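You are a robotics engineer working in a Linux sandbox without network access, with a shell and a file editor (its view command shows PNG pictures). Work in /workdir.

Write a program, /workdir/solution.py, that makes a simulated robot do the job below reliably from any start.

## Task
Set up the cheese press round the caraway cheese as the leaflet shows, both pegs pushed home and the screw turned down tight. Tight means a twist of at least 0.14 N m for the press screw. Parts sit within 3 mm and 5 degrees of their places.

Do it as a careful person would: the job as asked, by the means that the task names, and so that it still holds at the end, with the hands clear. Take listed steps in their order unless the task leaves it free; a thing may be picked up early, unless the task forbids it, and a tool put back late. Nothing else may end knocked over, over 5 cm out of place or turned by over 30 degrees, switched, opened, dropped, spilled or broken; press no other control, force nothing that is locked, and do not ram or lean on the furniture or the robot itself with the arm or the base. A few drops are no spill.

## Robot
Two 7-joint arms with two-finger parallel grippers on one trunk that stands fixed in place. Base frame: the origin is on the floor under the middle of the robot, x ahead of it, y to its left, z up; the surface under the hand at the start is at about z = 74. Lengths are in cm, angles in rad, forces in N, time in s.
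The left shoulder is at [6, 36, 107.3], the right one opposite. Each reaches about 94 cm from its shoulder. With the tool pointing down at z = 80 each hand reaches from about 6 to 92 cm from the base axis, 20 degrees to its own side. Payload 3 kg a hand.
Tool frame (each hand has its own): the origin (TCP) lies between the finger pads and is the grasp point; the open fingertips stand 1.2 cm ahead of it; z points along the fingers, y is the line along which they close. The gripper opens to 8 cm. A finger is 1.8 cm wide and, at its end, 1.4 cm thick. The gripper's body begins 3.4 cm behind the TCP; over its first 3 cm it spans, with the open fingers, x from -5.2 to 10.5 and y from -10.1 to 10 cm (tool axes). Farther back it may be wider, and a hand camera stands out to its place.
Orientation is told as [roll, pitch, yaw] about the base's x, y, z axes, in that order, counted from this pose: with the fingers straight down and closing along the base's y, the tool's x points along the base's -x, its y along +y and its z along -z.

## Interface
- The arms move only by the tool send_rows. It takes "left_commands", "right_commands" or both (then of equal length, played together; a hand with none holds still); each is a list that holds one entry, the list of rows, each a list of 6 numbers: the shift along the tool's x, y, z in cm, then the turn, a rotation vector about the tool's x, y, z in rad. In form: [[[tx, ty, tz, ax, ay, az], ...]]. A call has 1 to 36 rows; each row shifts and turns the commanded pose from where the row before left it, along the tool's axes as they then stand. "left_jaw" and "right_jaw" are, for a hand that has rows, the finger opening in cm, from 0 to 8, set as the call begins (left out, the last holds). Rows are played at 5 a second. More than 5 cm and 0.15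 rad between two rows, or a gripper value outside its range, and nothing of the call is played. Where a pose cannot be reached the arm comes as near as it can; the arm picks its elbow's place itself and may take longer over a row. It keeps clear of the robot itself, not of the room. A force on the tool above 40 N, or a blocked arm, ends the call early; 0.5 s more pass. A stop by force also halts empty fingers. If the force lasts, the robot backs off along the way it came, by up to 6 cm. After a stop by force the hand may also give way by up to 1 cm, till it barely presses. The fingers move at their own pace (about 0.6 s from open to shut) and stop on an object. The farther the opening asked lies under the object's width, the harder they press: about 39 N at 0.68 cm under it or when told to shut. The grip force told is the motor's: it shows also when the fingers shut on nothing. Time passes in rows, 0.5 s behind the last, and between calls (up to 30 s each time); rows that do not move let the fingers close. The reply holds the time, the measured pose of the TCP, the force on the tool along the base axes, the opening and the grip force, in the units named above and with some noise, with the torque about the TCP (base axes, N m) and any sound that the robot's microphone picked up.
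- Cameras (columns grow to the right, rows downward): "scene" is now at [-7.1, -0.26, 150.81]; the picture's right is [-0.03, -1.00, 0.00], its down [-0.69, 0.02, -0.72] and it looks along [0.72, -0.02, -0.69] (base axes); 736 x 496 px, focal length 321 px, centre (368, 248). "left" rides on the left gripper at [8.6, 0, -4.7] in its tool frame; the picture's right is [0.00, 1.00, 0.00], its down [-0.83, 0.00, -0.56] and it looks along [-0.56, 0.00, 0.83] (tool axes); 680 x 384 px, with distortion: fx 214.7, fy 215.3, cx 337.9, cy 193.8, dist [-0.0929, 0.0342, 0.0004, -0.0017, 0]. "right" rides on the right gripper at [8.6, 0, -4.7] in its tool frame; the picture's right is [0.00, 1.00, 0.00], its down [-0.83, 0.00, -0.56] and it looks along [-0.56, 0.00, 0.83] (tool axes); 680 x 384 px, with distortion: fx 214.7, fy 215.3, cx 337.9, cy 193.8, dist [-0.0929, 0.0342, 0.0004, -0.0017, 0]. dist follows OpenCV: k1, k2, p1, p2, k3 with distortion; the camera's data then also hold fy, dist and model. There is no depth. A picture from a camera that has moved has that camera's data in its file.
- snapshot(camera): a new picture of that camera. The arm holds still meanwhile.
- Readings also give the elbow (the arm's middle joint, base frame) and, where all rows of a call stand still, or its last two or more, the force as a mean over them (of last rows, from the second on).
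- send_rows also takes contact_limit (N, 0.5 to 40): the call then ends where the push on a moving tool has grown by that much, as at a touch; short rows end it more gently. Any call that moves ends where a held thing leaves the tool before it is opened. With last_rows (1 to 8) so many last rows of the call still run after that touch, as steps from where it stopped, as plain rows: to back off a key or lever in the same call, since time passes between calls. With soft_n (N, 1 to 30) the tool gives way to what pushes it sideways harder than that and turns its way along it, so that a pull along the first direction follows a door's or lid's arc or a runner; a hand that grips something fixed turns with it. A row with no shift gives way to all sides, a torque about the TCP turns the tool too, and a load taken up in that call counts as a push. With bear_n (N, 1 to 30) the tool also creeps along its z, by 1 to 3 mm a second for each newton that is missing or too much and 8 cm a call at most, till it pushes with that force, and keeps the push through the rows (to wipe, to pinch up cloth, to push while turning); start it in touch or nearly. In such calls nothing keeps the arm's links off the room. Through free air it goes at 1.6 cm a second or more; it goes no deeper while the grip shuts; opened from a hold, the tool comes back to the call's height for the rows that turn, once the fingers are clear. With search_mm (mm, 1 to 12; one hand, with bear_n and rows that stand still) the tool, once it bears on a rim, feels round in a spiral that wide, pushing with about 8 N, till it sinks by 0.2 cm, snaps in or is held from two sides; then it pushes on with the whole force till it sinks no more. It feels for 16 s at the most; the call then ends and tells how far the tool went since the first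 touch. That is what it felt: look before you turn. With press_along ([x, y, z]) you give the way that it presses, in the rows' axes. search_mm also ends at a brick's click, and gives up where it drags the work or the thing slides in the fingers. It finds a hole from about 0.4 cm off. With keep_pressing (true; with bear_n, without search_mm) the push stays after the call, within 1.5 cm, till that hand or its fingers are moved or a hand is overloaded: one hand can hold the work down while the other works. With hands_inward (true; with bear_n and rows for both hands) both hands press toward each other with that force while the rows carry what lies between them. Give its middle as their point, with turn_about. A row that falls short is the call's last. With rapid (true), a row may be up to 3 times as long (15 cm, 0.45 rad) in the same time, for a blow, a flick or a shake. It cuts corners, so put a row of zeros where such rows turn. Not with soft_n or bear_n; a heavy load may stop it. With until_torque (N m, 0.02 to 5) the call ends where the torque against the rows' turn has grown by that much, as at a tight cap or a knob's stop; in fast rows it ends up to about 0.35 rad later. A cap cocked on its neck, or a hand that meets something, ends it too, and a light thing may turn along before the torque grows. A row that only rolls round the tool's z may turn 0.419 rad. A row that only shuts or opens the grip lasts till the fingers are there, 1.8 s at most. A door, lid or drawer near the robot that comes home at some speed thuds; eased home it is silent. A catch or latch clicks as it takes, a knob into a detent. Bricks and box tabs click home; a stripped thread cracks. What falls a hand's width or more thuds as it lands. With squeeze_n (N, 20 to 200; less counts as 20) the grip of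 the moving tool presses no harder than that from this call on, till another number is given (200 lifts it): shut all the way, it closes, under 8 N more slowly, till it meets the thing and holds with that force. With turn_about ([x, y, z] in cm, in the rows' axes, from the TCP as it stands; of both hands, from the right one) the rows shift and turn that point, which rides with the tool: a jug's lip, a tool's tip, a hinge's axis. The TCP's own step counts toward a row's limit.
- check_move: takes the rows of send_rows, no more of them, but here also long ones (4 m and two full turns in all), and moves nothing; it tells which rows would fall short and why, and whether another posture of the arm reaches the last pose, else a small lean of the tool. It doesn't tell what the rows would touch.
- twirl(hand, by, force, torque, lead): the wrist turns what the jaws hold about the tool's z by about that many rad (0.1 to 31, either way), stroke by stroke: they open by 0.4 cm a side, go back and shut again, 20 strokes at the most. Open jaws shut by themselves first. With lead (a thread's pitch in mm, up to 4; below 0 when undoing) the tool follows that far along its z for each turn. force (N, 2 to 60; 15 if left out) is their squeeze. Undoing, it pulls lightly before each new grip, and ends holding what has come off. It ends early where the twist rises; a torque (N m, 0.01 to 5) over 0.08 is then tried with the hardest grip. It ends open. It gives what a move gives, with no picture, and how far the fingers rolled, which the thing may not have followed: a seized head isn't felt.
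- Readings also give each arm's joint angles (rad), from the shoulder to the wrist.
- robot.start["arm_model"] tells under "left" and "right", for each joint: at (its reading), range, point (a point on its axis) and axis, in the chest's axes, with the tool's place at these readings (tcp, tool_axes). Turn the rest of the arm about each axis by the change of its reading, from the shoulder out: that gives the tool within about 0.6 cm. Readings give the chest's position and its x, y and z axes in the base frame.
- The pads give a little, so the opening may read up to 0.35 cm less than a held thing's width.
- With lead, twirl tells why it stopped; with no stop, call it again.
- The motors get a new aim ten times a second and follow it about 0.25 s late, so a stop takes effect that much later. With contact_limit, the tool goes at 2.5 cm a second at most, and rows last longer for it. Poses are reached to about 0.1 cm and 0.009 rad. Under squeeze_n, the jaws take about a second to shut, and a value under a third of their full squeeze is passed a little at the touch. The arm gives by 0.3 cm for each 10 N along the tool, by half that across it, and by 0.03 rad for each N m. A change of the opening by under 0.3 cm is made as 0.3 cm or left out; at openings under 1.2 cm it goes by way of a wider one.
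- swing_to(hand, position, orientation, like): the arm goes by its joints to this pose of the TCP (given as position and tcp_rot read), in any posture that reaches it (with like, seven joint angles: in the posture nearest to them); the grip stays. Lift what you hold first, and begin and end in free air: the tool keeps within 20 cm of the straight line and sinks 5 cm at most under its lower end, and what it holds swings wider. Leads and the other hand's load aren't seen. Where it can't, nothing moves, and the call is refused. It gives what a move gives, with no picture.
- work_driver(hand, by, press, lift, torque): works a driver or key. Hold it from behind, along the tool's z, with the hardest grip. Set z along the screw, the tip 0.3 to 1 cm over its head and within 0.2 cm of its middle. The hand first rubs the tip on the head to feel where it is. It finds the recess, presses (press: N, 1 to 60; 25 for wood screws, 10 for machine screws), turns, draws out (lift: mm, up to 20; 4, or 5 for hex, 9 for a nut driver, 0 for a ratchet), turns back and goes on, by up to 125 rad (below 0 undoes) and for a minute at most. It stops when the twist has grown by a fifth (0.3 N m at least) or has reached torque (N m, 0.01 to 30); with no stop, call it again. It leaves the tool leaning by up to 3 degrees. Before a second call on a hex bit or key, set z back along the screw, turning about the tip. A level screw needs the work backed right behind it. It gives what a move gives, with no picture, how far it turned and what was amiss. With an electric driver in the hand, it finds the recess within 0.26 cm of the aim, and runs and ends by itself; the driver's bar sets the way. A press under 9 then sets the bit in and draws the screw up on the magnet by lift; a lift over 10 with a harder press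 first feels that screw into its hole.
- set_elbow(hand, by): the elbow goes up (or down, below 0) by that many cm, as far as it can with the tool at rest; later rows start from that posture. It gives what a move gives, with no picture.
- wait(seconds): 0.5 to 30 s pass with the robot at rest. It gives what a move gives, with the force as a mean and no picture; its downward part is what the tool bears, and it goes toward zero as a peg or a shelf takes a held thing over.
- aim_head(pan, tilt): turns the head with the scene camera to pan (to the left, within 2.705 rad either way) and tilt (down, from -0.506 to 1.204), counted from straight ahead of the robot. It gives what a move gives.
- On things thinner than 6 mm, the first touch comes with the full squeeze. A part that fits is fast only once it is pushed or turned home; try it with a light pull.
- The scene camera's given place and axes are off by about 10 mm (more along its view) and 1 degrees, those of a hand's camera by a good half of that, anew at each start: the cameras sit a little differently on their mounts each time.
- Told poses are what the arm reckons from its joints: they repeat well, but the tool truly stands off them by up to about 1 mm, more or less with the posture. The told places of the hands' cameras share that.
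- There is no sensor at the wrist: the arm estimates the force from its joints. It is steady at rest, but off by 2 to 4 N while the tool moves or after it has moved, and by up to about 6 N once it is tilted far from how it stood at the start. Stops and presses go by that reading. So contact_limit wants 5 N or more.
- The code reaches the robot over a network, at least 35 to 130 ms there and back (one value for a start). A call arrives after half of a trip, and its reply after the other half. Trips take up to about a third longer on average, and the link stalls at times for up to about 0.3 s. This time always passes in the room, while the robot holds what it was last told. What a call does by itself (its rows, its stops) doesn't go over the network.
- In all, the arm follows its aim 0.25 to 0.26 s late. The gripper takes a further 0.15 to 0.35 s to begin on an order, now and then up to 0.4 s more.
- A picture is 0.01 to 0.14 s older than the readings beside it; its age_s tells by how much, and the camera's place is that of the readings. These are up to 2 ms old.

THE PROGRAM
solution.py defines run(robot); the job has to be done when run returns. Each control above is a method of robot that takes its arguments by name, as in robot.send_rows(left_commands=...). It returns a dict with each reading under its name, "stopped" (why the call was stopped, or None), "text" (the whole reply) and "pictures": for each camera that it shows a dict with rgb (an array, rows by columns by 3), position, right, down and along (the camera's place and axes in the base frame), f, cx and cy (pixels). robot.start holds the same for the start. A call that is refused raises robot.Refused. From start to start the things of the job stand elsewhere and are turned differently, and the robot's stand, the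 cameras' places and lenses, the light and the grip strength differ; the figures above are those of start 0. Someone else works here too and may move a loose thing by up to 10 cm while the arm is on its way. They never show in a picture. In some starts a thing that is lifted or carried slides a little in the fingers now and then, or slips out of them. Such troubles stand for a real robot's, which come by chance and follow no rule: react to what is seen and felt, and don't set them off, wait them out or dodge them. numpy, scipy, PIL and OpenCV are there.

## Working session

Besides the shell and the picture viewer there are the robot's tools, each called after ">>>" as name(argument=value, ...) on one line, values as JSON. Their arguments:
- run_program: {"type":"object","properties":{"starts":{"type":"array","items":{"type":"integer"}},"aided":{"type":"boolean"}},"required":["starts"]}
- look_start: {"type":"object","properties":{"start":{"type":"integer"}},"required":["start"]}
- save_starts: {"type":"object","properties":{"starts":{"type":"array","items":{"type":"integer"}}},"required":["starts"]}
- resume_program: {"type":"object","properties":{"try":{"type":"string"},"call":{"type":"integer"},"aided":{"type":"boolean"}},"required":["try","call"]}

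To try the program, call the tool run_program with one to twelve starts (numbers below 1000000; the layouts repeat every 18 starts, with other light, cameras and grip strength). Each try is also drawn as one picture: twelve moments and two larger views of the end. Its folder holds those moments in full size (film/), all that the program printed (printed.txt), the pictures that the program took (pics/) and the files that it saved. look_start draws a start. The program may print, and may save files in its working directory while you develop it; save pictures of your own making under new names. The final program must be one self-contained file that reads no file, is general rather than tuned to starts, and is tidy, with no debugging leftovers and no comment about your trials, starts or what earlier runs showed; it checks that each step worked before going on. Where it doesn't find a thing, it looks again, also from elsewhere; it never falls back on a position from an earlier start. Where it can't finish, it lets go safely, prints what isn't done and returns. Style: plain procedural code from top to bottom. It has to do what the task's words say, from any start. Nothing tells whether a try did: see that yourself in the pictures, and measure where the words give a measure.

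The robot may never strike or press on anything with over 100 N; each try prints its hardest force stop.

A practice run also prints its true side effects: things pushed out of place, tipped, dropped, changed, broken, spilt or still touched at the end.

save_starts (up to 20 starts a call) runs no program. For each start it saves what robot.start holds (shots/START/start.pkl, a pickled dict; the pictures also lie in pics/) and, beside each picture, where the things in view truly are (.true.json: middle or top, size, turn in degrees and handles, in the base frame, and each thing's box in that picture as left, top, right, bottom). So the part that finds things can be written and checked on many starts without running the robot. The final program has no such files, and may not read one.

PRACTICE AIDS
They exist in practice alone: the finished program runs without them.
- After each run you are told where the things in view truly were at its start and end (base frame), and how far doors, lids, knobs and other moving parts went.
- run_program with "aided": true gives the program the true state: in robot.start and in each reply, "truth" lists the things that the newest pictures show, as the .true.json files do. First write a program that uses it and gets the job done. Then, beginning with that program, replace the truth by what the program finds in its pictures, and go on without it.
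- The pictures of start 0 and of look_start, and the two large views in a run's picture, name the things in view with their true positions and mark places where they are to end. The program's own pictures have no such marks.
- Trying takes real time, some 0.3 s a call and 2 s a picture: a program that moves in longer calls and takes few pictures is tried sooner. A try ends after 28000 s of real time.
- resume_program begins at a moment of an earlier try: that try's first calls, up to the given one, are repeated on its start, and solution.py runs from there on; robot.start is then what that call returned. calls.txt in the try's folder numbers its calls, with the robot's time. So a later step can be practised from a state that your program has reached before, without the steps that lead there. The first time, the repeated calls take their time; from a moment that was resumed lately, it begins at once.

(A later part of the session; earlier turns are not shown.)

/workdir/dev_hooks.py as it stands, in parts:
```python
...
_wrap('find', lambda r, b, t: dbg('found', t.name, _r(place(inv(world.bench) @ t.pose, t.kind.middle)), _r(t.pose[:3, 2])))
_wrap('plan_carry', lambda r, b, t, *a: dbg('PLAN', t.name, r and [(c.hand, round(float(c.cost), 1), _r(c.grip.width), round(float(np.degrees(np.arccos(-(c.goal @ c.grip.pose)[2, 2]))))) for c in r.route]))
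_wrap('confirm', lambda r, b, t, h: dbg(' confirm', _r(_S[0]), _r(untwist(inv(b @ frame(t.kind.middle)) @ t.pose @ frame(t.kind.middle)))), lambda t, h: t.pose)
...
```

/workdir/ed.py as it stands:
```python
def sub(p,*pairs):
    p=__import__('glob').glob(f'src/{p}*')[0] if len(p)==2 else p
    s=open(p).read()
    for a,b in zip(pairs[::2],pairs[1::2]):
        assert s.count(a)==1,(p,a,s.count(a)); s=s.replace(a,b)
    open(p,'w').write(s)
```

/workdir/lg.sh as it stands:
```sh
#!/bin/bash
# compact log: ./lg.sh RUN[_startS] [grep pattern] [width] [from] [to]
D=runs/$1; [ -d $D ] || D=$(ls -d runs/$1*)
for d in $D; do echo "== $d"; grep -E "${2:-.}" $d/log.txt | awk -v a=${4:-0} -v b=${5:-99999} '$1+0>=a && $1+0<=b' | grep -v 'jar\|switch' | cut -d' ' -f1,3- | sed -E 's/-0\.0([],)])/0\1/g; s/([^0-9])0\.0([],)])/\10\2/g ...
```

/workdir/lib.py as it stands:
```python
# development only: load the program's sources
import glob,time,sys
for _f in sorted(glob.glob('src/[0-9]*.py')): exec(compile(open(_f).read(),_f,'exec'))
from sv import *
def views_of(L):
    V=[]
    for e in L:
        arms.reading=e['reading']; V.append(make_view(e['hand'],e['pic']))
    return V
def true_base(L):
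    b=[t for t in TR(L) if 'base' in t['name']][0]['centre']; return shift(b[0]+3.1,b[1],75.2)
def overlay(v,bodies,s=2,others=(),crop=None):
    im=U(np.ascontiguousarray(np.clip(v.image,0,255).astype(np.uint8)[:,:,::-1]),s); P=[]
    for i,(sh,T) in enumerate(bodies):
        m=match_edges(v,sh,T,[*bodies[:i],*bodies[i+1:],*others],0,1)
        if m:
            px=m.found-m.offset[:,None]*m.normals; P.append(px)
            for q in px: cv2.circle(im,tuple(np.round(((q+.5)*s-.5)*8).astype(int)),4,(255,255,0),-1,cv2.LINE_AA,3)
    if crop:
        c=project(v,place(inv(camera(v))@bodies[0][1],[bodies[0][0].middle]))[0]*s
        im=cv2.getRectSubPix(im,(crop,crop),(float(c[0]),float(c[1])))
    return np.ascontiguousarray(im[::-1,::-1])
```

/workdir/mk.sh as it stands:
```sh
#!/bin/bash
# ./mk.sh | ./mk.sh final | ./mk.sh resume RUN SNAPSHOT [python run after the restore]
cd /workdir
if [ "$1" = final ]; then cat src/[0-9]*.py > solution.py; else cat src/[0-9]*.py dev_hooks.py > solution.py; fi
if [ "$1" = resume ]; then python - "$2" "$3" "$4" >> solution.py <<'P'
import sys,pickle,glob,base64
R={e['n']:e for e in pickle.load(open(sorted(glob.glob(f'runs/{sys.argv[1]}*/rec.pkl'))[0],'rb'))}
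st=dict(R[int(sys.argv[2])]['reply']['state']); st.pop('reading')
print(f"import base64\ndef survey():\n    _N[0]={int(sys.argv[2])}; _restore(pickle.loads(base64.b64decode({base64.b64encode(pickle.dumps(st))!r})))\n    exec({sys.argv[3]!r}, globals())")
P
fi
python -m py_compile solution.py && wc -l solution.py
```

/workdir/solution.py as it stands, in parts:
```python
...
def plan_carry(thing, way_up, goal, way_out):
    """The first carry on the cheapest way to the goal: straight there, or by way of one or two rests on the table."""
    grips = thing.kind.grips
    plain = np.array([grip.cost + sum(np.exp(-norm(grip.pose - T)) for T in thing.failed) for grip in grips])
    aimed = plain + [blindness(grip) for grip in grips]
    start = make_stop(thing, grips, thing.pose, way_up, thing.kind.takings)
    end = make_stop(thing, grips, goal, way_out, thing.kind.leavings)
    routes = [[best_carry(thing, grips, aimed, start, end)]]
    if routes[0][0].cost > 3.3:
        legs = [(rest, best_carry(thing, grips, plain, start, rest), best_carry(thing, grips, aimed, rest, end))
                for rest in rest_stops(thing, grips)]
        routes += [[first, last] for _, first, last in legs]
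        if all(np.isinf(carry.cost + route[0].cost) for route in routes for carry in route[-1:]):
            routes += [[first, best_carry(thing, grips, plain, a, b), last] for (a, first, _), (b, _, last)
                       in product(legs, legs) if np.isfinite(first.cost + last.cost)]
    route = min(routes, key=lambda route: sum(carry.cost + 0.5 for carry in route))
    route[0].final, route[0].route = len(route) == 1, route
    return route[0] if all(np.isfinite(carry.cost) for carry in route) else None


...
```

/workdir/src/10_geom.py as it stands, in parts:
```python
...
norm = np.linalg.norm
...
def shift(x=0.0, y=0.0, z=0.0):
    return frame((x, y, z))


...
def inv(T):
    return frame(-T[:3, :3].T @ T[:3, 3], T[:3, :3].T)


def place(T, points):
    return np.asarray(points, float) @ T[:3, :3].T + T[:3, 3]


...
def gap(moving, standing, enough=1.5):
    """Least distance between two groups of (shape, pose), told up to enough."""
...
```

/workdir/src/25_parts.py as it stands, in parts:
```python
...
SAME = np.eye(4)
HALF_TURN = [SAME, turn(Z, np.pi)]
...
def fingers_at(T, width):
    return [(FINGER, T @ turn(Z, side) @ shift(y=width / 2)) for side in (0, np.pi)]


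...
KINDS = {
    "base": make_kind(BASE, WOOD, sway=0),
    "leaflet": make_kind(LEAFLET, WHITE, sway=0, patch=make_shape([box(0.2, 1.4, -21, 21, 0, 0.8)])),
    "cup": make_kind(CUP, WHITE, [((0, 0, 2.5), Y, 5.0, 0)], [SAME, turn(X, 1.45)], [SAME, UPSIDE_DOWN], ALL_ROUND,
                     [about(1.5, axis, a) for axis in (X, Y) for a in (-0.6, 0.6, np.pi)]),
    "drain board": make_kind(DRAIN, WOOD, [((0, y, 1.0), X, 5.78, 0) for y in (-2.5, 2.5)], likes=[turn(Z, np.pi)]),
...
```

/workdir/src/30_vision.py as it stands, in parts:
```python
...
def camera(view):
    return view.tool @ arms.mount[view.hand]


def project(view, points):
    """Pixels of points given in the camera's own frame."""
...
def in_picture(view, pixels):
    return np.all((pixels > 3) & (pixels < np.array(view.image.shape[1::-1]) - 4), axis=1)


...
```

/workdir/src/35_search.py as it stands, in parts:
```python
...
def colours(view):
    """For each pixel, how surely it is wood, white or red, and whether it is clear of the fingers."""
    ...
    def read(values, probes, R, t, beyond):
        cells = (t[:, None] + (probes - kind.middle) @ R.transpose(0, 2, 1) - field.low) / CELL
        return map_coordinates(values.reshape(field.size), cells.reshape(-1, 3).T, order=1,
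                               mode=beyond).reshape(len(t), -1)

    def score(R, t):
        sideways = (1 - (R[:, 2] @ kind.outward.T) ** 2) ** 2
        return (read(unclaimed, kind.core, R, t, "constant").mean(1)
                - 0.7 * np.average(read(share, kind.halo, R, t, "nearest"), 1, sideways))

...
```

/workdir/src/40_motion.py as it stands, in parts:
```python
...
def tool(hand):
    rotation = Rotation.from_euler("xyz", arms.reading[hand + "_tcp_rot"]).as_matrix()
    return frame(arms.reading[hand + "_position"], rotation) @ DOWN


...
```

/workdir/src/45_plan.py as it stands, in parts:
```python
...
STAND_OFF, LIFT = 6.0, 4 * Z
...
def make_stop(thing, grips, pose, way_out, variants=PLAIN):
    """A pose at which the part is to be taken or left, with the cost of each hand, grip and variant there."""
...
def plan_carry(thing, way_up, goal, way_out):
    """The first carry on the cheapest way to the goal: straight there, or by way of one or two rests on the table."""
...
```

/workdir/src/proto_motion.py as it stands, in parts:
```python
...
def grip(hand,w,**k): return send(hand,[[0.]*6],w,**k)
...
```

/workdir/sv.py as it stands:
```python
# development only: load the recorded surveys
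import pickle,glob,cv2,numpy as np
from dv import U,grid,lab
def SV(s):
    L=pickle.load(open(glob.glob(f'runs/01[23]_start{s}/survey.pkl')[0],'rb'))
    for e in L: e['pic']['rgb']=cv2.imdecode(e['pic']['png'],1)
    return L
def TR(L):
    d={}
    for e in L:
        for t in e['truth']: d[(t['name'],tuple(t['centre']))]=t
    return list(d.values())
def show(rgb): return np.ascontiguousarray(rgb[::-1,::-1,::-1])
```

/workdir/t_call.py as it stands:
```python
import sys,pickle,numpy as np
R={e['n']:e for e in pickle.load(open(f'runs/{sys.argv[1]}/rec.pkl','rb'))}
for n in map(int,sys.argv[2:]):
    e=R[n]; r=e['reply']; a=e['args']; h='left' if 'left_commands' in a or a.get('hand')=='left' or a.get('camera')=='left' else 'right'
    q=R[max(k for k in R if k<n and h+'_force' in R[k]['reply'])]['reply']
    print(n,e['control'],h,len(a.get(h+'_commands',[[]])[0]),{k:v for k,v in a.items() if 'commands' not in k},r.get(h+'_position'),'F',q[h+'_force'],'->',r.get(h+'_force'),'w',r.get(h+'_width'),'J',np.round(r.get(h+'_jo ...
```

```bash
cd /workdir && python t_call.py 033_start36 375 376 377 378 389 390 391; grep -n "^ *37[5-9]\|^ *38[0-1]" runs/033_start36/calls.txt | cut -c1-200 | head
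```

```text
375 send_rows left 16 {'left_jaw': 3.0} [63.34, 1.97, 97.41] F [-1.6, 0.5, -0.5] -> [-1.8, 1.0, -0.5] w 3.04 J [0.3, 0.4, 0.2, 1.9, -0.1, 0.7, -1.9] 
376 snapshot left 0 {'camera': 'left'} None F [-1.8, 1.0, -0.5] -> None w None J [] 
377 send_rows left 12 {'contact_limit': 6.0} [64.39, 1.33, 91.63] F [-1.8, 1.0, -0.5] -> [-1.1, 0.9, -0.6] w 3.04 J [0.4, 0.5, 0.2, 1.9, -0.2, 0.6, -1.8] 
378 send_rows left 2 {'squeeze_n': 200, 'left_jaw': 0.0} [64.41, 1.39, 91.55] F [-1.1, 0.9, -0.6] -> [0.2, 0.8, 0.5] w 2.25 J [0.4, 0.5, 0.2, 1.9, -0.2, 0.6, -1.8] 
389 snapshot left 0 {'camera': 'left'} None F [-1.3, 1.3, -1.9] -> None w None J [] 
390 send_rows left 13 {'contact_limit': 6.0} [64.39, 1.35, 91.61] F [-1.3, 1.3, -1.9] -> [-1.2, -0.6, -1.6] w 2.99 J [0.3, 0.5, 0.2, 1.9, -0.2, 0.6, -1.8] 
391 send_rows left 2 {'squeeze_n': 200, 'left_jaw': 0.0} [64.42, 1.35, 91.74] F [-1.2, -0.6, -1.6] -> [-0.8, -1.2, 1.4] w 1.4 J [0.3, 0.5, 0.2, 1.9, -0.2, 0.6, -1.8] 
375:375 737.3 s send_rows
376:376 737.4 s snapshot
377:377 740.5 s send_rows
378:378 741.9 s send_rows
379:379 744.0 s wait
380:380 745.5 s send_rows
381:381 747.9 s send_rows
```

```bash
cd /workdir && cat t_plan.py; export OMP_NUM_THREADS=1 OPENBLAS_NUM_THREADS=1; python -c "
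exec(open('lib.py').read()); print({k:len(v.grips) for k,v in KINDS.items()})"; python - <<'E'
from ed import sub
sub('25','if gap(fingers_at(T, width), [(shape, SAME)]) > -0.15 and','if gap(fingers_at(T, width + 0.5), [(shape, SAME)]) > 0.1 and',
 '((0, 0, 4.3), Y, 1.4, 0)','((0, 0, 4.55), Y, 1.4, 0)')
sub('70','shift(2.56, -8, 14.05)','shift(2.62, -8, 14.05)')
E
/usr/bin/time -v python -c "
exec(open('lib.py').read()); print({k:len(v.grips) for k,v in KINDS.items()})" 2>&1 | grep -E "base|Maximum|Elapsed"
```

```text
exec(open('lib.py').read())
C=pickle.load(open('v/cal.pkl','rb'))
PG=turn(Y,-np.pi/2)
ST=[('cup',shift(-6.72,0,1.6),.5),('drain board',shift(0,0,5.2),.8),('post',shift(0,8,2.7),2.5),('post',shift(0,-8,2.7),2.5),('cheese',shift(0,0,6.4),.5),('pressing board',shift(0,0,9.8),5.7),('crossbar',shift(0,0,11.8),3.7),('peg',shift(2.6,8,14.07)@PG,4.4),('peg',shift(2.6,-8,14.07)@PG,4.4),('screw',shift(0,0,12.2)@turn(Z,np.pi/2),1.4)]
for s in map(int,sys.argv[1:]):
    B,_=C[s]; B=frame(B[:3,3]); world.bench=B; world.things=[Record(name=k,kind=KINDS[k],pose=T,failed=[]) for k,T in [('base',B)]+pickle.load(open(f'v/res{s}.pkl','rb'))]
    done=[]; o=[]; t0=time.time()
    for k,G,d in ST:
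        G=B@G; th=min([t for t in world.things if t.name==k and id(t) not in done],key=lambda t:norm(t.pose[:3,3]-G[:3,3])); done.append(id(th))
        p=plan_carry(th,LIFT,G,G[:3,2]*(d+.8))
        if p is None: o.append(k+' NONE')
        else:
            tl=lambda T:np.degrees(np.arccos(-T[2,2]))
            o.append(k[:4]+' '+'>'.join(f"{c.hand[0]}{c.cost:.1f}w{c.grip.width:.0f}t{tl(c.goal@c.grip.pose):.0f}"+(f"y{np.degrees(heading(c.goal[:3,0]))%180:.0f}" if k=="screw" else "") for c in p.route))
        th.pose=G
    print(s,B[:2,3].round().astype(int),'|'.join(o),f'{time.time()-t0:.0f}s',flush=True)
{'base': 0, 'leaflet': 0, 'cup': 640, 'drain board': 338, 'post': 1620, 'cheese': 492, 'pressing board': 148, 'crossbar': 136, 'peg': 564, 'screw': 1536}
```

```bash
cd /workdir && export OMP_NUM_THREADS=1 OPENBLAS_NUM_THREADS=1; python - <<'E'
from ed import sub
sub('35','''    for view in views:
        local = place(inv(camera(view)), points)
        pixels = project(view, local)
        seen = np.flatnonzero(in_picture(view, pixels) & (local[:, 2] > 2))
        u, v = (pixels[seen] + 0.5).astype(int).T
        total[seen] += colours(view)[v, u] * (30 / norm(local[seen], axis=1, keepdims=True)) ** 4
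''','''    for view, first in product(views, range(0, len(points), BATCH)):
        local = place(inv(camera(view)), points[first:first + BATCH])
        pixels = project(view, local)
        seen = np.flatnonzero(in_picture(view, pixels) & (local[:, 2] > 2))
        u, v = (pixels[seen] + 0.5).astype(int).T
        total[first + seen] += colours(view)[v, u] * (30 / norm(local[seen], axis=1, keepdims=True)) ** 4
''',
'''        view.colours = np.dstack([share[..., :3] / share.sum(2, keepdims=True), np.ones_like(share[..., 0])])
        for shape, T in view.fingers:
            outline = cv2.convexHull(project(view, place(inv(camera(view)) @ T, shape.corners)).astype(np.int32))
            cv2.fillConvexPoly(view.colours, outline, (0, 0, 0, 0))
''','''        share = np.dstack([share[..., :3] / share.sum(2, keepdims=True), np.ones_like(share[..., 0])])
        for shape, T in view.fingers:
            outline = cv2.convexHull(project(view, place(inv(camera(view)) @ T, shape.corners)).astype(np.int32))
            cv2.fillConvexPoly(share, outline, (0, 0, 0, 0))
        view.colours = share.astype(np.float16)
''',
'''    order = np.argsort(-score(R, t))
''','''    order = np.argsort(-np.concatenate([score(*batch) for batch in zip(np.split(R, 20), np.split(t, 20))]))
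''',
'colours(view)[v, u, kind.colour].mean()','colours(view)[v, u, kind.colour].mean(dtype=float)',
'SURE = 0.5\n','SURE = 0.5  # the support from which a fit is believed\nCELL, BATCH = 0.45, 50000\n')
sub('25','\nCELL = 0.45\n','')
E
tail -3 src/25_parts.py; python t_mem.py;  (python t_plan.py 0 1 2 3 4 5 6 7 8 > x1.txt &  python t_plan.py 9 10 11 12 13 14 15 16 17 > x2.txt; wait); cat x1.txt x2.txt | cut -c1-260
```

```text
                                    ((0, 0, 1.4), X, 1.4, 0.5), ((0, 0, 2.2), X, 2.35, 1.0)],
                       [turn(X, 1.8)], [SAME, UPSIDE_DOWN], HALF_TURN),
}
loaded 142
views 16 200
{'colour_field': (84, 0), 'guesses': (73, 59), 'polished': (1, 59), 'plan_carry': (60, 33)} {'colour_field': 5.264999628067017, 'guesses': 10.941650390625, 'polished': 45.51810336112976, 'plan_carry': 55.34334754943848} 346.612
0 [65  1] cup r0.7w5t0|drai l1.0w6t0|post r1.2w2t20|post r1.1w2t10|chee r2.1w4t20|pres l0.9w6t0|cros l0.7w4t0|peg r1.3w1t0|peg r1.2w1t0|scre r6.6w5t60y30 26s
1 [70  1] cup r0.8w5t10|drai l1.0w6t0|post r1.3w2t20|post r1.1w2t20|chee r2.4w4t20|pres l1.0w6t0|cros l0.8w4t0|peg r1.4w1t15|peg r1.2w1t0|scre r0.9w1t10y90 16s
2 [70 11] cup r0.9w5t10|drai l0.9w6t0|post l1.4w2t20|post r1.2w2t20|chee r0.7w5t0>l2.5w4t20|pres l0.8w6t0|cros l0.6w4t0|peg l1.3w1t0|peg r1.4w1t0|scre r1.3w1t20y90 21s
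3 [65 11] cup r0.8w5t0|drai l0.9w6t0|post l1.2w2t20|post r1.2w2t10|chee r2.8w5t10|pres l0.7w6t0|cros l0.6w4t0|peg l1.3w1t0|peg r1.3w1t0|scre r1.7w1t3y30>r4.9w5t50y90 27s
4 [75 11] cup r1.0w5t10|drai l0.9w6t0|post l2.1w2t30|post r1.4w2t20|chee r0.8w5t0>l2.4w4t20|pres l1.1w6t0|cros l0.7w4t0|peg l1.3w1t0|peg r1.5w1t15|scre r1.8w1t3y30>r3.9w5t50y90 28s
5 [75 11] cup r1.0w5t10|drai l0.9w6t0|post l2.2w2t30|post r1.4w2t20|chee r0.8w5t0>l2.4w4t20|pres l1.1w6t0|cros l0.7w4t0|peg l1.3w1t0|peg r1.5w1t15|scre r2.6w1t47y30>r3.9w5t50y90 26s
6 [75  1] cup r0.8w5t0|drai l1.1w6t0|post r1.5w2t20|post r1.2w2t20|chee r0.6w5t0>l3.3w4t20|pres l1.5w6t0|cros l1.0w4t10|peg r1.5w1t15|peg r1.3w1t0|scre r3.6w1t3y30>r4.9w5t50y90 33s
7 [65 16] cup r0.9w5t0|drai l0.9w6t0|post l1.1w2t20|post r1.3w2t20|chee r0.8w5t0>l2.3w4t20|pres l0.7w6t0|cros l0.6w4t0|peg l1.2w1t0|peg l1.3w1t0|scre r1.7w5t3y90>r4.2w5t50y90 33s
8 [70  6] cup r0.8w5t0|drai l0.9w6t0|post r1.4w2t20|post r1.2w2t20|chee r3.2w5t10|pres l0.9w6t0|cros l0.7w4t0|peg l1.4w1t0|peg r1.3w1t0|scre r1.0w1t10y90 18s
9 [70  6] cup r0.8w5t0|drai l0.9w6t0|post r1.4w2t20|post r1.2w2t20|chee r3.2w5t10|pres l0.9w6t0|cros l0.7w4t0|peg l1.3w1t0|peg r1.2w1t0|scre r1.2w1t10y90 19s
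10 [75  1] cup r1.0w5t10|drai l1.1w6t0|post r1.5w2t20|post r1.2w2t20|chee r0.6w5t0>l3.3w4t20|pres l1.5w6t0|cros l1.0w4t10|peg r1.6w1t15|peg r1.3w1t0|scre r1.9w5t3y30>r4.8w5t50y90 36s
11 [65 11] cup r0.8w5t0|drai l0.9w6t0|post l1.2w2t20|post r1.2w2t10|chee r2.8w5t10|pres l0.7w6t0|cros l0.6w4t0|peg l1.2w1t0|peg r1.2w1t0|scre r1.2w1t3y30>r4.9w5t50y90 24s
12 [65  1] cup r0.7w5t0|drai l1.0w6t0|post r1.2w2t20|post r1.1w2t10|chee r2.1w4t20|pres l0.9w6t0|cros l0.7w4t0|peg r1.3w1t0|peg r1.3w1t0|scre r0.8w1t0y90 19s
13 [70 11] cup r0.9w5t0|drai l0.9w6t0|post l1.4w2t20|post r1.2w2t20|chee r0.7w5t0>l2.5w4t20|pres l0.8w6t0|cros l0.6w4t0|peg l1.3w1t0|peg r1.3w1t0|scre r2.7w1t23y30>r4.2w5t50y90 29s
14 [65  1] cup r0.7w5t0|drai l1.0w6t0|post r1.2w2t20|post r1.1w2t10|chee r2.1w4t20|pres l0.9w6t0|cros l0.7w4t0|peg r1.3w1t0|peg r1.2w1t0|scre r1.2w1t3y30>r6.1w5t50y30 28s
15 [75  6] cup r0.9w5t10|drai l1.0w6t0|post r1.8w2t30|post r1.2w2t20|chee r0.7w5t0>l2.7w4t20|pres l1.2w6t0|cros l0.8w4t0|peg l1.4w1t0|peg r1.3w1t0|scre r3.7w1t3y30>r4.0w5t50y90 29s
16 [70  6] cup r0.8w5t0|drai l0.9w6t0|post r1.4w2t20|post r1.2w2t20|chee r3.1w5t10|pres l0.9w6t0|cros l0.7w4t0|peg l1.4w1t0|peg r1.3w1t0|scre r2.1w5t7y30>r4.8w5t50y90 30s
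17 [65 11] cup r0.8w5t0|drai l0.9w6t0|post l1.2w2t20|post r1.2w2t10|chee r2.8w5t10|pres l0.7w6t0|cros l0.6w4t0|peg l1.3w1t0|peg r1.3w1t0|scre r1.0w1t10y90 20s
```

```bash
cd /workdir && python - <<'E'
from ed import sub
sub('45','route[0].final, route[0].route = len(route) == 1, route','route[0].final = len(route) == 1')
s=open('dev_hooks.py').read()
s=s.replace("for c in r.route]))","for c in [r]], r and not r.final and 'rest' or ''))")
open('dev_hooks.py','w').write(s)
E
./mk.sh; awk 'length>125' solution.py | head -20 | cut -c1-60
```

```text
1615 solution.py
PADS = shape_of([], PAD, *sampled([(side * (0.88 * PAD[i] + 
    errors = np.array([place(inv(base) @ guide.thing.pose, p
    if 'sound' in r.get('text', '').lower() or 'thud' in r.g
                if not any(norm(np.subtract(now[:3], o[:3]))
    return dict(mount=dict(arms.mount), balance=dict(arms.ba
                things=[(t.name, t.pose, t.sure, None) for t
_wrap('survey', lambda r, b: dbg('survey', _r(world.bench[:3
_wrap('plan_carry', lambda r, b, t, *a: dbg('PLAN', t.name, 
_wrap('confirm', lambda r, b, t, h: dbg(' confirm', _r(_S[0]
_wrap('push', lambda r, b, h, T, *a: dbg(' push short', roun
_wrap('inspect', lambda r, b, h, steps: dbg(' inspect', *[f"
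_wrap('recover', None, lambda: 'Mishap' in _tb.format_exc() 
    return ' '.join(f"{t['name'].split()[-1][:4]}{_r(np.arra
                    for t in sorted(r['truth'], key=lambda t
_wrap('leave_handle', None, lambda s, h, spin: s.angle_left 
```

>>> run_program(starts=[54,58,59,60,63,66,71,65], aided=true)

```text
start 54: the program ran to its end; ended at 839 s after 447 calls; force stops 0; side effects: none; picture: runs/034_start54/film.png
truly, at the start (base frame, cm): whey cup middle [65.0, -28.0, 76.7], turned -90.0 degrees; drain board middle [56.4, 24.5, 76.6], turned -90.0 degrees; press post middle [73.0, -15.5, 81.7], turned -90.0 degrees; press post middle [73.0, -22.0, 81.7], turned -90.0 degrees; caraway cheese middle [65.0, -18.0, 76.9], turned -90.0 degrees; pressing board middle [73.5, 24.5, 76.6], turned -90.0 degrees; press crossbar middle [66.0, 24.5, 76.9], turned -90.0 degrees; press peg middle [55.5, -16.0, 76.8], turned -90.0 degrees; press peg middle [55.5, -23.0, 76.8], turned -90.0 degrees; press screw middle [75.5, -38.1, 75.3], turned 11.0 degrees; cheese press base middle [61.9, 1.0, 78.2], turned -90.0 degrees; dark work board middle [64.0, 1.0, 75.9], turned -90.0 degrees
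truly, at the end (base frame, cm): whey cup middle [58.4, 1.1, 78.3], turned -129.0 degrees; drain board middle [64.0, 1.1, 81.0], turned -90.0 degrees; press post middle [65.1, 9.0, 84.3], turned -90.0 degrees; press post middle [64.9, -7.0, 84.3], turned -90.0 degrees; caraway cheese middle [65.2, 1.0, 83.3], turned -89.0 degrees; pressing board middle [65.1, 1.0, 85.6], turned -90.0 degrees; press crossbar middle [65.0, 1.0, 87.9], turned -91.0 degrees; press peg middle [64.6, 9.0, 89.2], turned -93.0 degrees; press peg middle [64.5, -7.0, 89.2], turned -91.0 degrees; press screw middle [65.0, 1.0, 88.8], turned -149.0 degrees
truly, parts that move: hall light switch turns from 0 (shut) to 14 (open) degrees: 14 at the start, 14 to 14 on the way, 14 at the end
pressing board: the left hand was stopped: stopped in row 1 (left hand): the held thing left the tool; the commanded pose is now the measured one
The press is set up and tight.

start 58: the program ran to its end; ended at 917 s after 495 calls; force stops 0; side effects: none; picture: runs/034_start58/film.png
truly, at the start (base frame, cm): whey cup middle [79.7, -28.1, 75.5], turned 123.0 degrees; drain board middle [66.4, 34.5, 76.6], turned -90.0 degrees; press post middle [83.0, -5.5, 81.7], turned -90.0 degrees; press post middle [83.0, -12.0, 81.7], turned -90.0 degrees; caraway cheese middle [75.0, -8.0, 76.9], turned -90.0 degrees; pressing board middle [83.5, 34.5, 76.6], turned -90.0 degrees; press crossbar middle [76.0, 34.5, 76.9], turned -90.0 degrees; press peg middle [65.5, -6.0, 76.8], turned -90.0 degrees; press peg middle [65.5, -13.0, 76.8], turned -90.0 degrees; press screw middle [76.2, -21.4, 76.5], turned -86.0 degrees; cheese press base middle [71.9, 11.0, 78.2], turned -90.0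 degrees; dark work board middle [74.0, 11.0, 75.9], turned -90.0 degrees
truly, at the end (base frame, cm): whey cup middle [68.4, 11.1, 78.3], turned 66.0 degrees; drain board middle [74.0, 11.0, 81.0], turned -90.0 degrees; press post middle [75.1, 19.0, 84.3], turned -90.0 degrees; press post middle [74.9, 2.9, 84.3], turned -90.0 degrees; caraway cheese middle [75.0, 10.9, 83.3], turned -90.0 degrees; pressing board middle [75.0, 10.9, 85.6], turned 89.0 degrees; press crossbar middle [75.0, 11.0, 87.9], turned -91.0 degrees; press peg middle [74.7, 19.0, 89.2], turned -89.0 degrees; press peg middle [74.4, 3.0, 89.2], turned -92.0 degrees; press screw middle [75.0, 11.0, 88.8], turned 89.0 degrees
truly, parts that move: hall light switch turns from 0 (shut) to 14 (open) degrees: 14 at the start, 14 to 14 on the way, 14 at the end
cheese: the cheese is not where it was
The press is set up and tight.

start 59: the program ran to its end; ended at 1046 s after 572 calls; force stops 0; side effects: none; picture: runs/034_start59/film.png
truly, at the start (base frame, cm): whey cup middle [75.0, -18.0, 76.7], turned -90.0 degrees; drain board middle [66.4, 34.5, 76.6], turned -90.0 degrees; press post middle [83.0, -5.5, 81.7], turned -90.0 degrees; press post middle [83.0, -12.0, 81.7], turned -90.0 degrees; caraway cheese middle [75.0, -8.0, 76.9], turned -90.0 degrees; pressing board middle [83.5, 34.5, 76.6], turned -90.0 degrees; press crossbar middle [76.0, 34.5, 76.9], turned -90.0 degrees; press peg middle [65.5, -6.0, 76.8], turned -90.0 degrees; press peg middle [65.5, -13.0, 76.8], turned -90.0 degrees; press screw middle [82.9, -31.0, 76.6], turned -77.0 degrees; cheese press base middle [71.9, 11.0, 78.2], turned -90.0 degrees; dark work board middle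 [74.0, 11.0, 75.9], turned -90.0 degrees
truly, at the end (base frame, cm): whey cup middle [68.3, 11.1, 78.3], turned -114.0 degrees; drain board middle [74.0, 11.0, 81.0], turned -90.0 degrees; press post middle [75.1, 19.0, 84.3], turned -90.0 degrees; press post middle [74.9, 2.9, 84.3], turned -91.0 degrees; caraway cheese middle [75.1, 10.9, 83.3], turned -90.0 degrees; pressing board middle [75.0, 10.9, 85.6], turned 88.0 degrees; press crossbar middle [75.0, 10.9, 87.9], turned -91.0 degrees; press peg middle [74.4, 18.9, 89.2], turned -90.0 degrees; press peg middle [74.4, 2.9, 89.2], turned -93.0 degrees; press screw middle [75.0, 10.9, 88.8], turned 86.0 degrees
cheese: the left hand was stopped: stopped in row 5 (left hand): the held thing left the tool; the commanded pose is now the measured one
The press is set up and tight.

start 60: the program ran to its end; ended at 908 s after 458 calls; force stops 0; side effects: none; picture: runs/034_start60/film.png
truly, at the start (base frame, cm): whey cup middle [75.0, -28.0, 76.7], turned -90.0 degrees; drain board middle [66.4, 24.5, 76.6], turned -90.0 degrees; press post middle [83.0, -15.5, 81.7], turned -90.0 degrees; press post middle [83.0, -22.0, 81.7], turned -90.0 degrees; caraway cheese middle [75.0, -18.0, 76.9], turned -90.0 degrees; pressing board middle [83.5, 24.5, 76.6], turned -90.0 degrees; press crossbar middle [76.0, 24.5, 76.9], turned -90.0 degrees; press peg middle [65.5, -16.0, 76.8], turned -90.0 degrees; press peg middle [65.5, -23.0, 76.8], turned -90.0 degrees; press screw middle [85.3, -36.1, 75.3], turned 55.0 degrees; cheese press base middle [71.9, 1.0, 78.2], turned -90.0 degrees; dark work board middle [74.0, 1.0, 75.9], turned -90.0 degrees
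truly, at the end (base frame, cm): whey cup middle [68.2, 1.0, 78.3], turned -124.0 degrees; drain board middle [73.9, 1.0, 81.0], turned -90.0 degrees; press post middle [75.1, 8.9, 84.3], turned -91.0 degrees; press post middle [74.9, -7.1, 84.3], turned -90.0 degrees; caraway cheese middle [75.0, 0.9, 83.3], turned -90.0 degrees; pressing board middle [75.0, 0.9, 85.6], turned -91.0 degrees; press crossbar middle [75.0, 0.9, 87.9], turned -91.0 degrees; press peg middle [74.6, 8.9, 89.2], turned -91.0 degrees; press peg middle [74.4, -7.1, 89.2], turned -92.0 degrees; press screw middle [75.0, 0.9, 88.8], turned 88.0 degrees
truly, parts that move: work kitchen light switch turns from 0 (shut) to 14 (open) degrees: 14 at the start, 14 to 14 on the way, 14 at the end; hall light switch turns from 0 (shut) to 14 (open) degrees: 14 at the start, 14 to 14 on the way, 14 at the end
The press is set up and tight.

start 63: the program ran to its end; ended at 989 s after 551 calls; force stops 0; side effects: none; picture: runs/034_start63/film.png
truly, at the start (base frame, cm): whey cup middle [76.3, -32.8, 75.5], turned 26.0 degrees; drain board middle [61.4, 29.5, 76.6], turned -90.0 degrees; press post middle [78.0, -10.5, 81.7], turned -90.0 degrees; press post middle [78.0, -17.0, 81.7], turned -90.0 degrees; caraway cheese middle [70.0, -13.0, 76.9], turned -90.0 degrees; pressing board middle [78.5, 29.5, 76.6], turned -90.0 degrees; press crossbar middle [71.0, 29.5, 76.9], turned -90.0 degrees; press peg middle [60.5, -11.0, 76.8], turned -90.0 degrees; press peg middle [60.5, -18.0, 76.8], turned -90.0 degrees; press screw middle [80.8, -21.6, 77.8], turned 158.0 degrees; cheese press base middle [66.9, 6.0, 78.2], turned -90.0 degrees; dark work board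 middle [69.0, 6.0, 75.9], turned -90.0 degrees
truly, at the end (base frame, cm): whey cup middle [63.3, 6.1, 78.3], turned -40.0 degrees; drain board middle [69.0, 6.1, 81.0], turned -90.0 degrees; press post middle [70.1, 13.9, 84.3], turned -90.0 degrees; press post middle [69.9, -2.0, 84.3], turned -91.0 degrees; caraway cheese middle [70.0, 5.9, 83.3], turned -91.0 degrees; pressing board middle [70.1, 6.1, 85.6], turned -91.0 degrees; press crossbar middle [70.0, 6.0, 87.9], turned -91.0 degrees; press peg middle [69.7, 14.0, 89.2], turned -90.0 degrees; press peg middle [69.4, -2.0, 89.2], turned -91.0 degrees; press screw middle [70.0, 6.0, 88.8], turned -92.0 degrees
cup: the right hand was stopped: stopped in row 6 (right hand): the held thing left the tool; the commanded pose is now the measured one
drain board: the left hand was stopped: stopped in row 3 (left hand): the held thing left the tool; the commanded pose is now the measured one
crossbar: the left hand was stopped: stopped in row 5 (left hand): the held thing left the tool; the commanded pose is now the measured one
The press is set up and tight.

start 66: the program ran to its end; ended at 783 s after 427 calls; force stops 0; side effects: none; picture: runs/034_start66/film.png
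truly, at the start (base frame, cm): whey cup middle [65.0, -28.0, 76.7], turned -90.0 degrees; drain board middle [56.4, 24.5, 76.6], turned -90.0 degrees; press post middle [73.0, -15.5, 81.7], turned -90.0 degrees; press post middle [73.0, -22.0, 81.7], turned -90.0 degrees; caraway cheese middle [65.0, -18.0, 76.9], turned -90.0 degrees; pressing board middle [73.5, 24.5, 76.6], turned -90.0 degrees; press crossbar middle [66.0, 24.5, 76.9], turned -90.0 degrees; press peg middle [55.5, -16.0, 76.8], turned -90.0 degrees; press peg middle [55.5, -23.0, 76.8], turned -90.0 degrees; press screw middle [73.0, -29.0, 77.8], turned 0.0 degrees; cheese press base middle [61.9, 1.0, 78.2], turned -90.0 degrees; dark work board middle [64.0, 1.0, 75.9], turned -90.0 degrees
truly, at the end (base frame, cm): whey cup middle [58.3, 1.0, 78.3], turned -123.0 degrees; drain board middle [64.0, 1.0, 81.0], turned -90.0 degrees; press post middle [65.1, 9.0, 84.3], turned -91.0 degrees; press post middle [64.9, -7.0, 84.3], turned -90.0 degrees; caraway cheese middle [65.1, 0.9, 83.3], turned -90.0 degrees; pressing board middle [65.0, 1.0, 85.6], turned -91.0 degrees; press crossbar middle [65.0, 1.1, 87.9], turned -91.0 degrees; press peg middle [64.5, 9.0, 89.2], turned -90.0 degrees; press peg middle [64.4, -7.0, 89.2], turned -93.0 degrees; press screw middle [65.0, 1.1, 88.8], turned 89.0 degrees
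The press is set up and tight.

start 71: the program ran to its end; ended at 742 s after 408 calls; force stops 0; side effects: none; picture: runs/034_start71/film.png
truly, at the start (base frame, cm): whey cup middle [70.3, -26.8, 75.5], turned -160.0 degrees; drain board middle [56.4, 34.5, 76.6], turned -90.0 degrees; press post middle [73.0, -5.5, 81.7], turned -90.0 degrees; press post middle [73.0, -12.0, 81.7], turned -90.0 degrees; caraway cheese middle [65.0, -8.0, 76.9], turned -90.0 degrees; pressing board middle [73.5, 34.5, 76.6], turned -90.0 degrees; press crossbar middle [66.0, 34.5, 76.9], turned -90.0 degrees; press peg middle [55.5, -6.0, 76.8], turned -90.0 degrees; press peg middle [55.5, -13.0, 76.8], turned -90.0 degrees; press screw middle [73.0, -19.0, 77.8], turned 0.0 degrees; cheese press base middle [61.9, 11.0, 78.2], turned -90.0 degrees; dark work board middle [64.0, 11.0, 75.9], turned -90.0 degrees; cheese press leaflet middle [90.1, 1.3, 87.3], turned -92.0 degrees
truly, at the end (base frame, cm): whey cup middle [58.4, 11.1, 78.3], turned 112.0 degrees; drain board middle [64.0, 11.0, 81.0], turned -90.0 degrees; press post middle [65.1, 18.9, 84.3], turned -91.0 degrees; press post middle [65.0, 2.9, 84.3], turned -91.0 degrees; caraway cheese middle [65.1, 11.1, 83.3], turned -88.0 degrees; pressing board middle [65.1, 11.0, 85.6], turned -91.0 degrees; press crossbar middle [65.1, 10.9, 87.9], turned -91.0 degrees; press peg middle [64.6, 19.0, 89.2], turned -93.0 degrees; press peg middle [64.5, 3.0, 89.2], turned -92.0 degrees; press screw middle [65.1, 10.9, 88.8], turned 89.0 degrees; cheese press base middle [61.9, 11.0, 78.2], turned -90.0 degrees
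truly, parts that move: work kitchen light switch turns from 0 (shut) to 14 (open) degrees: 14 at the start, 14 to 14 on the way, 14 at the end; hall light switch turns from 0 (shut) to 14 (open) degrees: 14 at the start, 14 to 14 on the way, 14 at the end
The press is set up and tight.

start 65: the program ran to its end; ended at 871 s after 464 calls; force stops 0; side effects: none; picture: runs/034_start65/film.png
truly, at the start (base frame, cm): whey cup middle [65.0, -18.0, 76.7], turned -90.0 degrees; drain board middle [56.4, 34.5, 76.6], turned -90.0 degrees; press post middle [73.0, -5.5, 81.7], turned -90.0 degrees; press post middle [73.0, -12.0, 81.7], turned -90.0 degrees; caraway cheese middle [65.0, -8.0, 76.9], turned -90.0 degrees; pressing board middle [73.5, 34.5, 76.6], turned -90.0 degrees; press crossbar middle [66.0, 34.5, 76.9], turned -90.0 degrees; press peg middle [55.5, -6.0, 76.8], turned -90.0 degrees; press peg middle [55.5, -13.0, 76.8], turned -90.0 degrees; press screw middle [70.7, -28.0, 75.3], turned 95.0 degrees; cheese press base middle [61.9, 11.0, 78.2], turned -90.0 degrees; dark work board middle [64.0, 11.0, 75.9], turned -90.0 degrees
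truly, at the end (base frame, cm): whey cup middle [58.4, 11.0, 78.3], turned -174.0 degrees; drain board middle [64.1, 10.9, 81.0], turned -90.0 degrees; press post middle [65.1, 18.9, 84.3], turned -90.0 degrees; press post middle [65.0, 2.9, 84.3], turned -90.0 degrees; caraway cheese middle [65.0, 10.9, 83.3], turned -90.0 degrees; pressing board middle [65.1, 11.0, 85.6], turned -91.0 degrees; press crossbar middle [65.1, 10.9, 87.9], turned -91.0 degrees; press peg middle [64.6, 18.8, 89.2], turned -87.0 degrees; press peg middle [64.5, 2.8, 89.2], turned -89.0 degrees; press screw middle [65.1, 10.9, 88.8], turned 89.0 degrees; cheese press base middle [62.0, 11.0, 78.2], turned -90.0 degrees
truly, parts that move: hall light switch turns from 0 (shut) to 14 (open) degrees: 14 at the start, 14 to 14 on the way, 14 at the end
The press is set up and tight.
```

```bash
cd /workdir && for s in 54 58 59 63; do ./lg.sh 034_start$s 'PLAN|RECOVER|found|wind|leave|end|inspect.*(che|peg)' 175 | sed -E "s/\('//; s/',/ /; s/\)\]//; s/PLAN/P/" | tr '\n' '|' | cut -c1-2200; echo; done
```

```text
== runs/034_start54|37 P cup [right .7,5.0,0 |56 P drain board [left 1.0,5.78,0 |77 P post [right 1.2,1.74,20 |98 P post [right 1.1,1.74,10 |117 P cheese [right 2.3,4.4,20 |138 inspect che[.19,.05,.02]|138 P cheese [right 4.9,4.4,20 |153 inspect che[.04,.06,.02]|153 P pressing board [left .9,5.78,0 |163 RECOVER the left hand was stop row 1 (left hand): the held thing left the tool; the commanded pose is now the measured one|183 found pressing board [-.28,.03,10.48] [-.01,0,1.0]|183 P pressing board [left 1.0,5.78,0 |203 P crossbar [left .7,3.58,0 |223 P peg [right 1.3,1.39,0 |256 inspect peg[.04,-.05,.01]|256 P peg [right 1.2,1.39,0 |288 inspect peg[.09,-.01,.01]|288 P screw [right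 7.0,5.0,60 |382 wind left 12 -.05 .5|388 inspect peg[.04,-.01,.03] peg[.08,.13,.03] scr[.02,.06,.01]|400 inspect peg[.09,.04,.01]|436 leave .012|444 inspect cup[.06,.16,.01] dra[.08,.14,.02] pos[.02,.1,.01] pos[.07,.03,.0] che[.11,.11,.0] cro[.03,.05,.01] peg[.05,-.03,.04] peg[.04,.1,.02] scr[.06,.1,.01]|447 end 1471 s real|

== runs/034_start58|37 P cup [right 1.0,5.0,10 |56 P drain board [left .9,5.78,0 |77 P post [left 2.1,1.74,30 |96 P post [right 1.4,1.74,20 |117 P cheese [right .8,5.0,0 rest|140 found cheese [-24.08,-7.93,.56] [0,.01,1.0]|140 P cheese [left 2.9,4.4,20 |142 RECOVER the cheese is not where it was|161 found cheese [-24.94,-13.57,.57] [0,-.01,1.0]|161 P cheese [left 2.9,4.4,20 |182 inspect che[.08,.08,.01]|182 P pressing board [left 1.1,5.78,0 |202 P crossbar [left .7,3.58,0 |222 P peg [left 1.2,1.39,0 |272 inspect peg[.06,-.19,.01]|272 P peg [right 1.4,1.39,15 |304 inspect peg[.07,.08,.04]|304 P screw [right 1.4,1.4,3 rest|326 found screw [-23.74,-8.09,.03] [.46,-.86,-.25]|326 P screw [right 4.3,5.0,50 |428 wind left 13 .14 .5|435 inspect peg[.07,-.06,.02] peg[.06,.13,.03] scr[.02,.04,.01]|446 inspect peg[.08,.0,.01]|484 leave -.03|492 inspect cup[.1,.11,.01] dra[.05,.08,.01] pos[.05,.06,.0] pos[.05,.01,.01] che[.07,.07,.0] cro[.05,.04,.01] peg[.01,-.11,.02] peg[.09,.11,.03] scr[.02,.01,.0]|495 end 1597 s real|

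== runs/034_start59|37 P cup [right 1.0,5.0,10 |56 P drain board [left .9,5.78,0 |78 P post [left 2.2,1.74,30 |97 P post [right 1.4,1.74,20 |118 P cheese [right .8,5.0,0 rest|141 found cheese [-24.08,-7.96,.55] [0,0,1.0]|141 P cheese [left 2.9,4.4,20 |148 RECOVER the left hand was stop row 5 (left hand): the held thing left the tool; the commanded pose is now the measured one|167 found cheese [-24.42,-8.21,.55] [0,0,1.0]|167 P cheese [left 2.9,4.4,20 |202 inspect che[.12,.05,.02]|202 P pressing board [left 1.1,5.78,0 |222 P crossbar [left .7,3.58,0 |242 P peg [left 1.2,1.39,0 |274 inspect peg[.08,-.13,.01]|274 P peg [right 1.3,1.39,15 |307 inspect peg[.06,-.04,.02]|307 P screw [right 2.6,1.4,47 rest|331 found screw [-23.95,-8.13,.14] [.48,-.84,-.26]|331 P screw [right 4.2,5.0,50 |436 wind left 13 -.02 .51|442 inspect peg[.02,.09,.0] peg[.04,.14,.02] scr[.0,.05,.0]|453 inspect peg[.03,.06,.0]|493 leave -.067|501 inspect cup[.11,.08,.01] dra[.04,.05,.01] pos[.1,.05,.01] pos[.07,.02,.01] che[.08,.1,.01] cro[.06,.06,.01] peg[.04,.07,.02] peg[.07,.24,.01] scr[.02,.03,.01]|507 leave .494|509 wind left 1 -.11 .49|515 inspect peg[.1,.21,.01] peg[.06,.05,.02] scr[.01,.01,.01]|525 inspect peg[.07,-.04,.0]|561 leave .001|569 inspect cup[.12,.09,.01] dra[.02,.12,.01] pos[.11,.07,.01] pos[.07,.07,.0] che[.1,.1,.01] cro[.02,.05,.01] peg[.07,.17,.01] peg[.04,.08,.04] scr[.01,.04,.0]|572 end 1831 s real|

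== runs/034_start63|37 P cup [right .8,5.0,0 |42 RECOVER the right hand was stop row 6 (right hand): the held thing left the tool; the commanded pose is now the measured one|53 found cup [7.46,-39.01,.46] [-.03,-.01,1.0]|53 P cup [right .8,5.0,0 |72 P drain board [left .9,5.78,0 |81 RECOVER the left hand was stop row 3 (left hand): the held thing left the tool; the commanded pose is now the measured one|103 found drain board [-8.26,22.58,1.43] [-.01,0,1.0]|103 P drain board [left .9,5.78,0 |123 P post [right 1.4,1.74,20 |144 P post [right 1.2,1.74,20 |163 P cheese [right 4.0,5.0,10 |183 inspect che[.07,.1,.01]|183 P pressing board [left .9,5.78,0 |204 P crossbar [left .7,3.58,0 |210 RECOVER the left hand was stop row 5 (left hand): the held thing left the tool; the commanded pose is now the measured one|221 found crossbar [.76,23.51,1.81] [-.01,0,1.0]|221 P crossbar [left .7,3.58,0 |240 P peg [left 1.3,1.39,0 |274 inspect peg[.04,-.14,.0]|274 P peg [right 1.2,1.39,0 |306 inspect peg[.09,-.07,.0]|306 P screw [right 1.1,1.4,10 |409 wind left 13 -.08 .51|417 inspect peg[.01,-.09,.01] peg[.11,.47,.02] scr[.02,.03,.01]|430 inspect peg[.07,-.04,.01]|471 leave -.064|479 inspect cup[.04,.05,.01] dra[.07,.05,.01] pos[.06,.05,.0] pos[.01,.02,.01] che[.08,.05,.01] cro[.02,.06,.01] peg[.03,-.14,.01] peg[.06,.22,.01] scr[.02,.0,.01]|485 leave .494|487 wind left 1 -.03 .49|493 inspect peg[.03,.51,.03] peg[.05,.09,.0] scr[.0,.04,.0]|503 inspect peg[.08,-.03,.0]|540 leave -.017|548 inspect cup[.04,.07,.01] dra[.1,.04,.0] pos[.08,.03,.01] pos[.04,.02,.01] che[.07,.06,.01] cro[.01,.04,.01] peg[.03,-.06,.01] peg[.05,.09,.01] scr[.02,.0,.01]|551 end 1876 s real|
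```

```bash
cd /workdir && export OMP_NUM_THREADS=1 OPENBLAS_NUM_THREADS=1; python - <<'E'
from ed import sub
sub('45','''    turns, skews, extras = map(np.array, zip(*[(S @ spin, *rest) for S in thing.kind.turns for spin, *rest in variants]))
''','''    turns, skews, extras = map(np.array, zip(*[(S @ spin, skew, extra + 0.4 * (S is HALF_TURN[1]))
                                               for S in thing.kind.turns for spin, skew, extra in variants]))
''',
'''    end = make_stop(thing, grips, goal, way_out, thing.kind.leavings)
''','''    end = make_stop(thing, grips, likest(thing.kind, goal, thing.pose), way_out, thing.kind.leavings)
''')
sub('35','''def evidence(kind''','''def likest(kind, T, U):
    """Of the poses that are as good as T, the one that is least turned from U."""
    return min((T @ S for S in kind.turns), key=lambda T: norm(T - U))


def evidence(kind''')
sub('70','''    T = min((seen @ seat @ S @ carry.grip.pose for S in thing.kind.turns), key=lambda T: norm(T - tool(hold.hand)))
''','''    T = likest(thing.kind, seen @ seat, tool(hold.hand) @ hold.pose) @ inv(hold.pose)
''')
E
./mk.sh; (python t_plan.py 0 1 2 3 4 5 6 7 8 > x3.txt &  python t_plan.py 9 10 11 12 13 14 15 16 17 > x4.txt; wait); cat x3.txt x4.txt | cut -d'|' -f3,4,6,7,10 | paste - <(cat x1.txt x2.txt | cut -d'|' -f10)
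```

```text
1621 solution.py
	scre r6.6w5t60y30 26s
	scre r0.9w1t10y90 16s
	scre r1.3w1t20y90 21s
	scre r1.7w1t3y30>r4.9w5t50y90 27s
	scre r1.8w1t3y30>r3.9w5t50y90 28s
	scre r2.6w1t47y30>r3.9w5t50y90 26s
	scre r3.6w1t3y30>r4.9w5t50y90 33s
	scre r1.7w5t3y90>r4.2w5t50y90 33s
	scre r1.0w1t10y90 18s
	scre r1.2w1t10y90 19s
	scre r1.9w5t3y30>r4.8w5t50y90 36s
	scre r1.2w1t3y30>r4.9w5t50y90 24s
	scre r0.8w1t0y90 19s
	scre r2.7w1t23y30>r4.2w5t50y90 29s
	scre r1.2w1t3y30>r6.1w5t50y30 28s
	scre r3.7w1t3y30>r4.0w5t50y90 29s
	scre r2.1w5t7y30>r4.8w5t50y90 30s
	scre r1.0w1t10y90 20sTraceback (most recent call last):
  File "/workdir/t_plan.py", line 14, in <module>
    o.append(k[:4]+' '+'>'.join(f"{c.hand[0]}{c.cost:.1f}w{c.grip.width:.0f}t{tl(c.goal@c.grip.pose):.0f}"+(f"y{np.degrees(heading(c.goal[:3,0]))%180:.0f}" if k=="screw" else "") for c in p.route))
                                                                                                                                                                                            ^^^^^^^
AttributeError: 'Record' object has no attribute 'route'
Traceback (most recent call last):
  File "/workdir/t_plan.py", line 14, in <module>
    o.append(k[:4]+' '+'>'.join(f"{c.hand[0]}{c.cost:.1f}w{c.grip.width:.0f}t{tl(c.goal@c.grip.pose):.0f}"+(f"y{np.degrees(heading(c.goal[:3,0]))%180:.0f}" if k=="screw" else "") for c in p.route))
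                                                                                                                                                                                            ^^^^^^^
AttributeError: 'Record' object has no attribute 'route'
```

```bash
cd /workdir && export OMP_NUM_THREADS=1 OPENBLAS_NUM_THREADS=1; python - <<'E'
s=open('t_plan.py').read()
s=s.replace("        if p is None:","        route=[p]\n        while p and not p.final and len(route)<4: th.pose=p.goal; p=plan_carry(th,LIFT,G,G[:3,2]*(d+.8)); route.append(p)\n        if p is None:").replace('p.route','route')
open('t_plan.py','w').write(s)
E
(python t_plan.py 0 1 2 3 4 5 6 7 8 > x3.txt &  python t_plan.py 9 10 11 12 13 14 15 16 17 > x4.txt; wait); cat x3.txt x4.txt | cut -d'|' -f3,4,6,7,10 
```

```text
post r1.2w2t20|post r1.1w2t10|pres l0.9w6t0|cros l0.7w4t0|scre r6.6w5t60y30 22s
post r1.3w2t20|post r1.1w2t20|pres l1.0w6t0|cros l0.8w4t0|scre r1.0w1t0y90 17s
post l1.4w2t20|post r1.2w2t20|pres l0.8w6t0|cros l0.6w4t0|scre r1.6w5t10y90 27s
post l1.2w2t20|post r1.2w2t10|pres l0.7w6t0|cros l0.6w4t0|scre r2.1w1t3y30>r4.9w5t50y90 39s
post l2.1w2t30|post r1.4w2t20|pres l1.1w6t0|cros l0.7w4t0|scre r1.8w1t3y30>r3.9w5t50y90 36s
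post l2.2w2t30|post r1.4w2t20|pres l1.1w6t0|cros l0.7w4t0|scre r3.0w1t47y30>r3.9w5t50y90 34s
post r1.5w2t20|post r1.2w2t20|pres l1.5w6t0|cros l1.0w4t10|scre r3.6w1t3y30>r5.3w5t50y90 45s
post l1.1w2t20|post r1.3w2t20|pres l0.7w6t0|cros l0.6w4t0|scre r1.7w5t3y90>r4.6w5t50y90 39s
post r1.4w2t20|post r1.2w2t20|pres l0.9w6t0|cros l0.7w4t0|scre r1.0w1t10y90 17s
post r1.4w2t20|post r1.2w2t20|pres l0.9w6t0|cros l0.7w4t0|scre r1.6w1t10y90 18s
post r1.5w2t20|post r1.2w2t20|pres l1.5w6t0|cros l1.0w4t10|scre r2.3w5t3y30>r5.2w5t50y90 47s
post l1.2w2t20|post r1.2w2t10|pres l0.7w6t0|cros l0.6w4t0|scre r1.2w1t3y30>r5.3w5t50y90 35s
post r1.2w2t20|post r1.1w2t10|pres l0.9w6t0|cros l0.7w4t0|scre r0.8w1t0y90 17s
post l1.4w2t20|post r1.2w2t20|pres l0.8w6t0|cros l0.6w4t0|scre r3.1w1t23y30>r4.2w5t50y90 40s
post r1.2w2t20|post r1.1w2t10|pres l0.9w6t0|cros l0.7w4t0|scre r1.2w1t3y120>l6.1w5t50y150 32s
post r1.8w2t30|post r1.2w2t20|pres l1.2w6t0|cros l0.8w4t0|scre r3.7w1t3y30>r4.0w5t50y90 40s
post r1.4w2t20|post r1.2w2t20|pres l0.9w6t0|cros l0.7w4t0|scre r2.1w5t7y30>r5.2w5t50y90 32s
post l1.2w2t20|post r1.2w2t10|pres l0.7w6t0|cros l0.6w4t0|scre r1.3w1t0y90 19s/workdir/t_plan.py:15: RuntimeWarning: invalid value encountered in arccos
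  tl=lambda T:np.degrees(np.arccos(-T[2,2]))
/workdir/t_plan.py:15: RuntimeWarning: invalid value encountered in arccos
  tl=lambda T:np.degrees(np.arccos(-T[2,2]))
```

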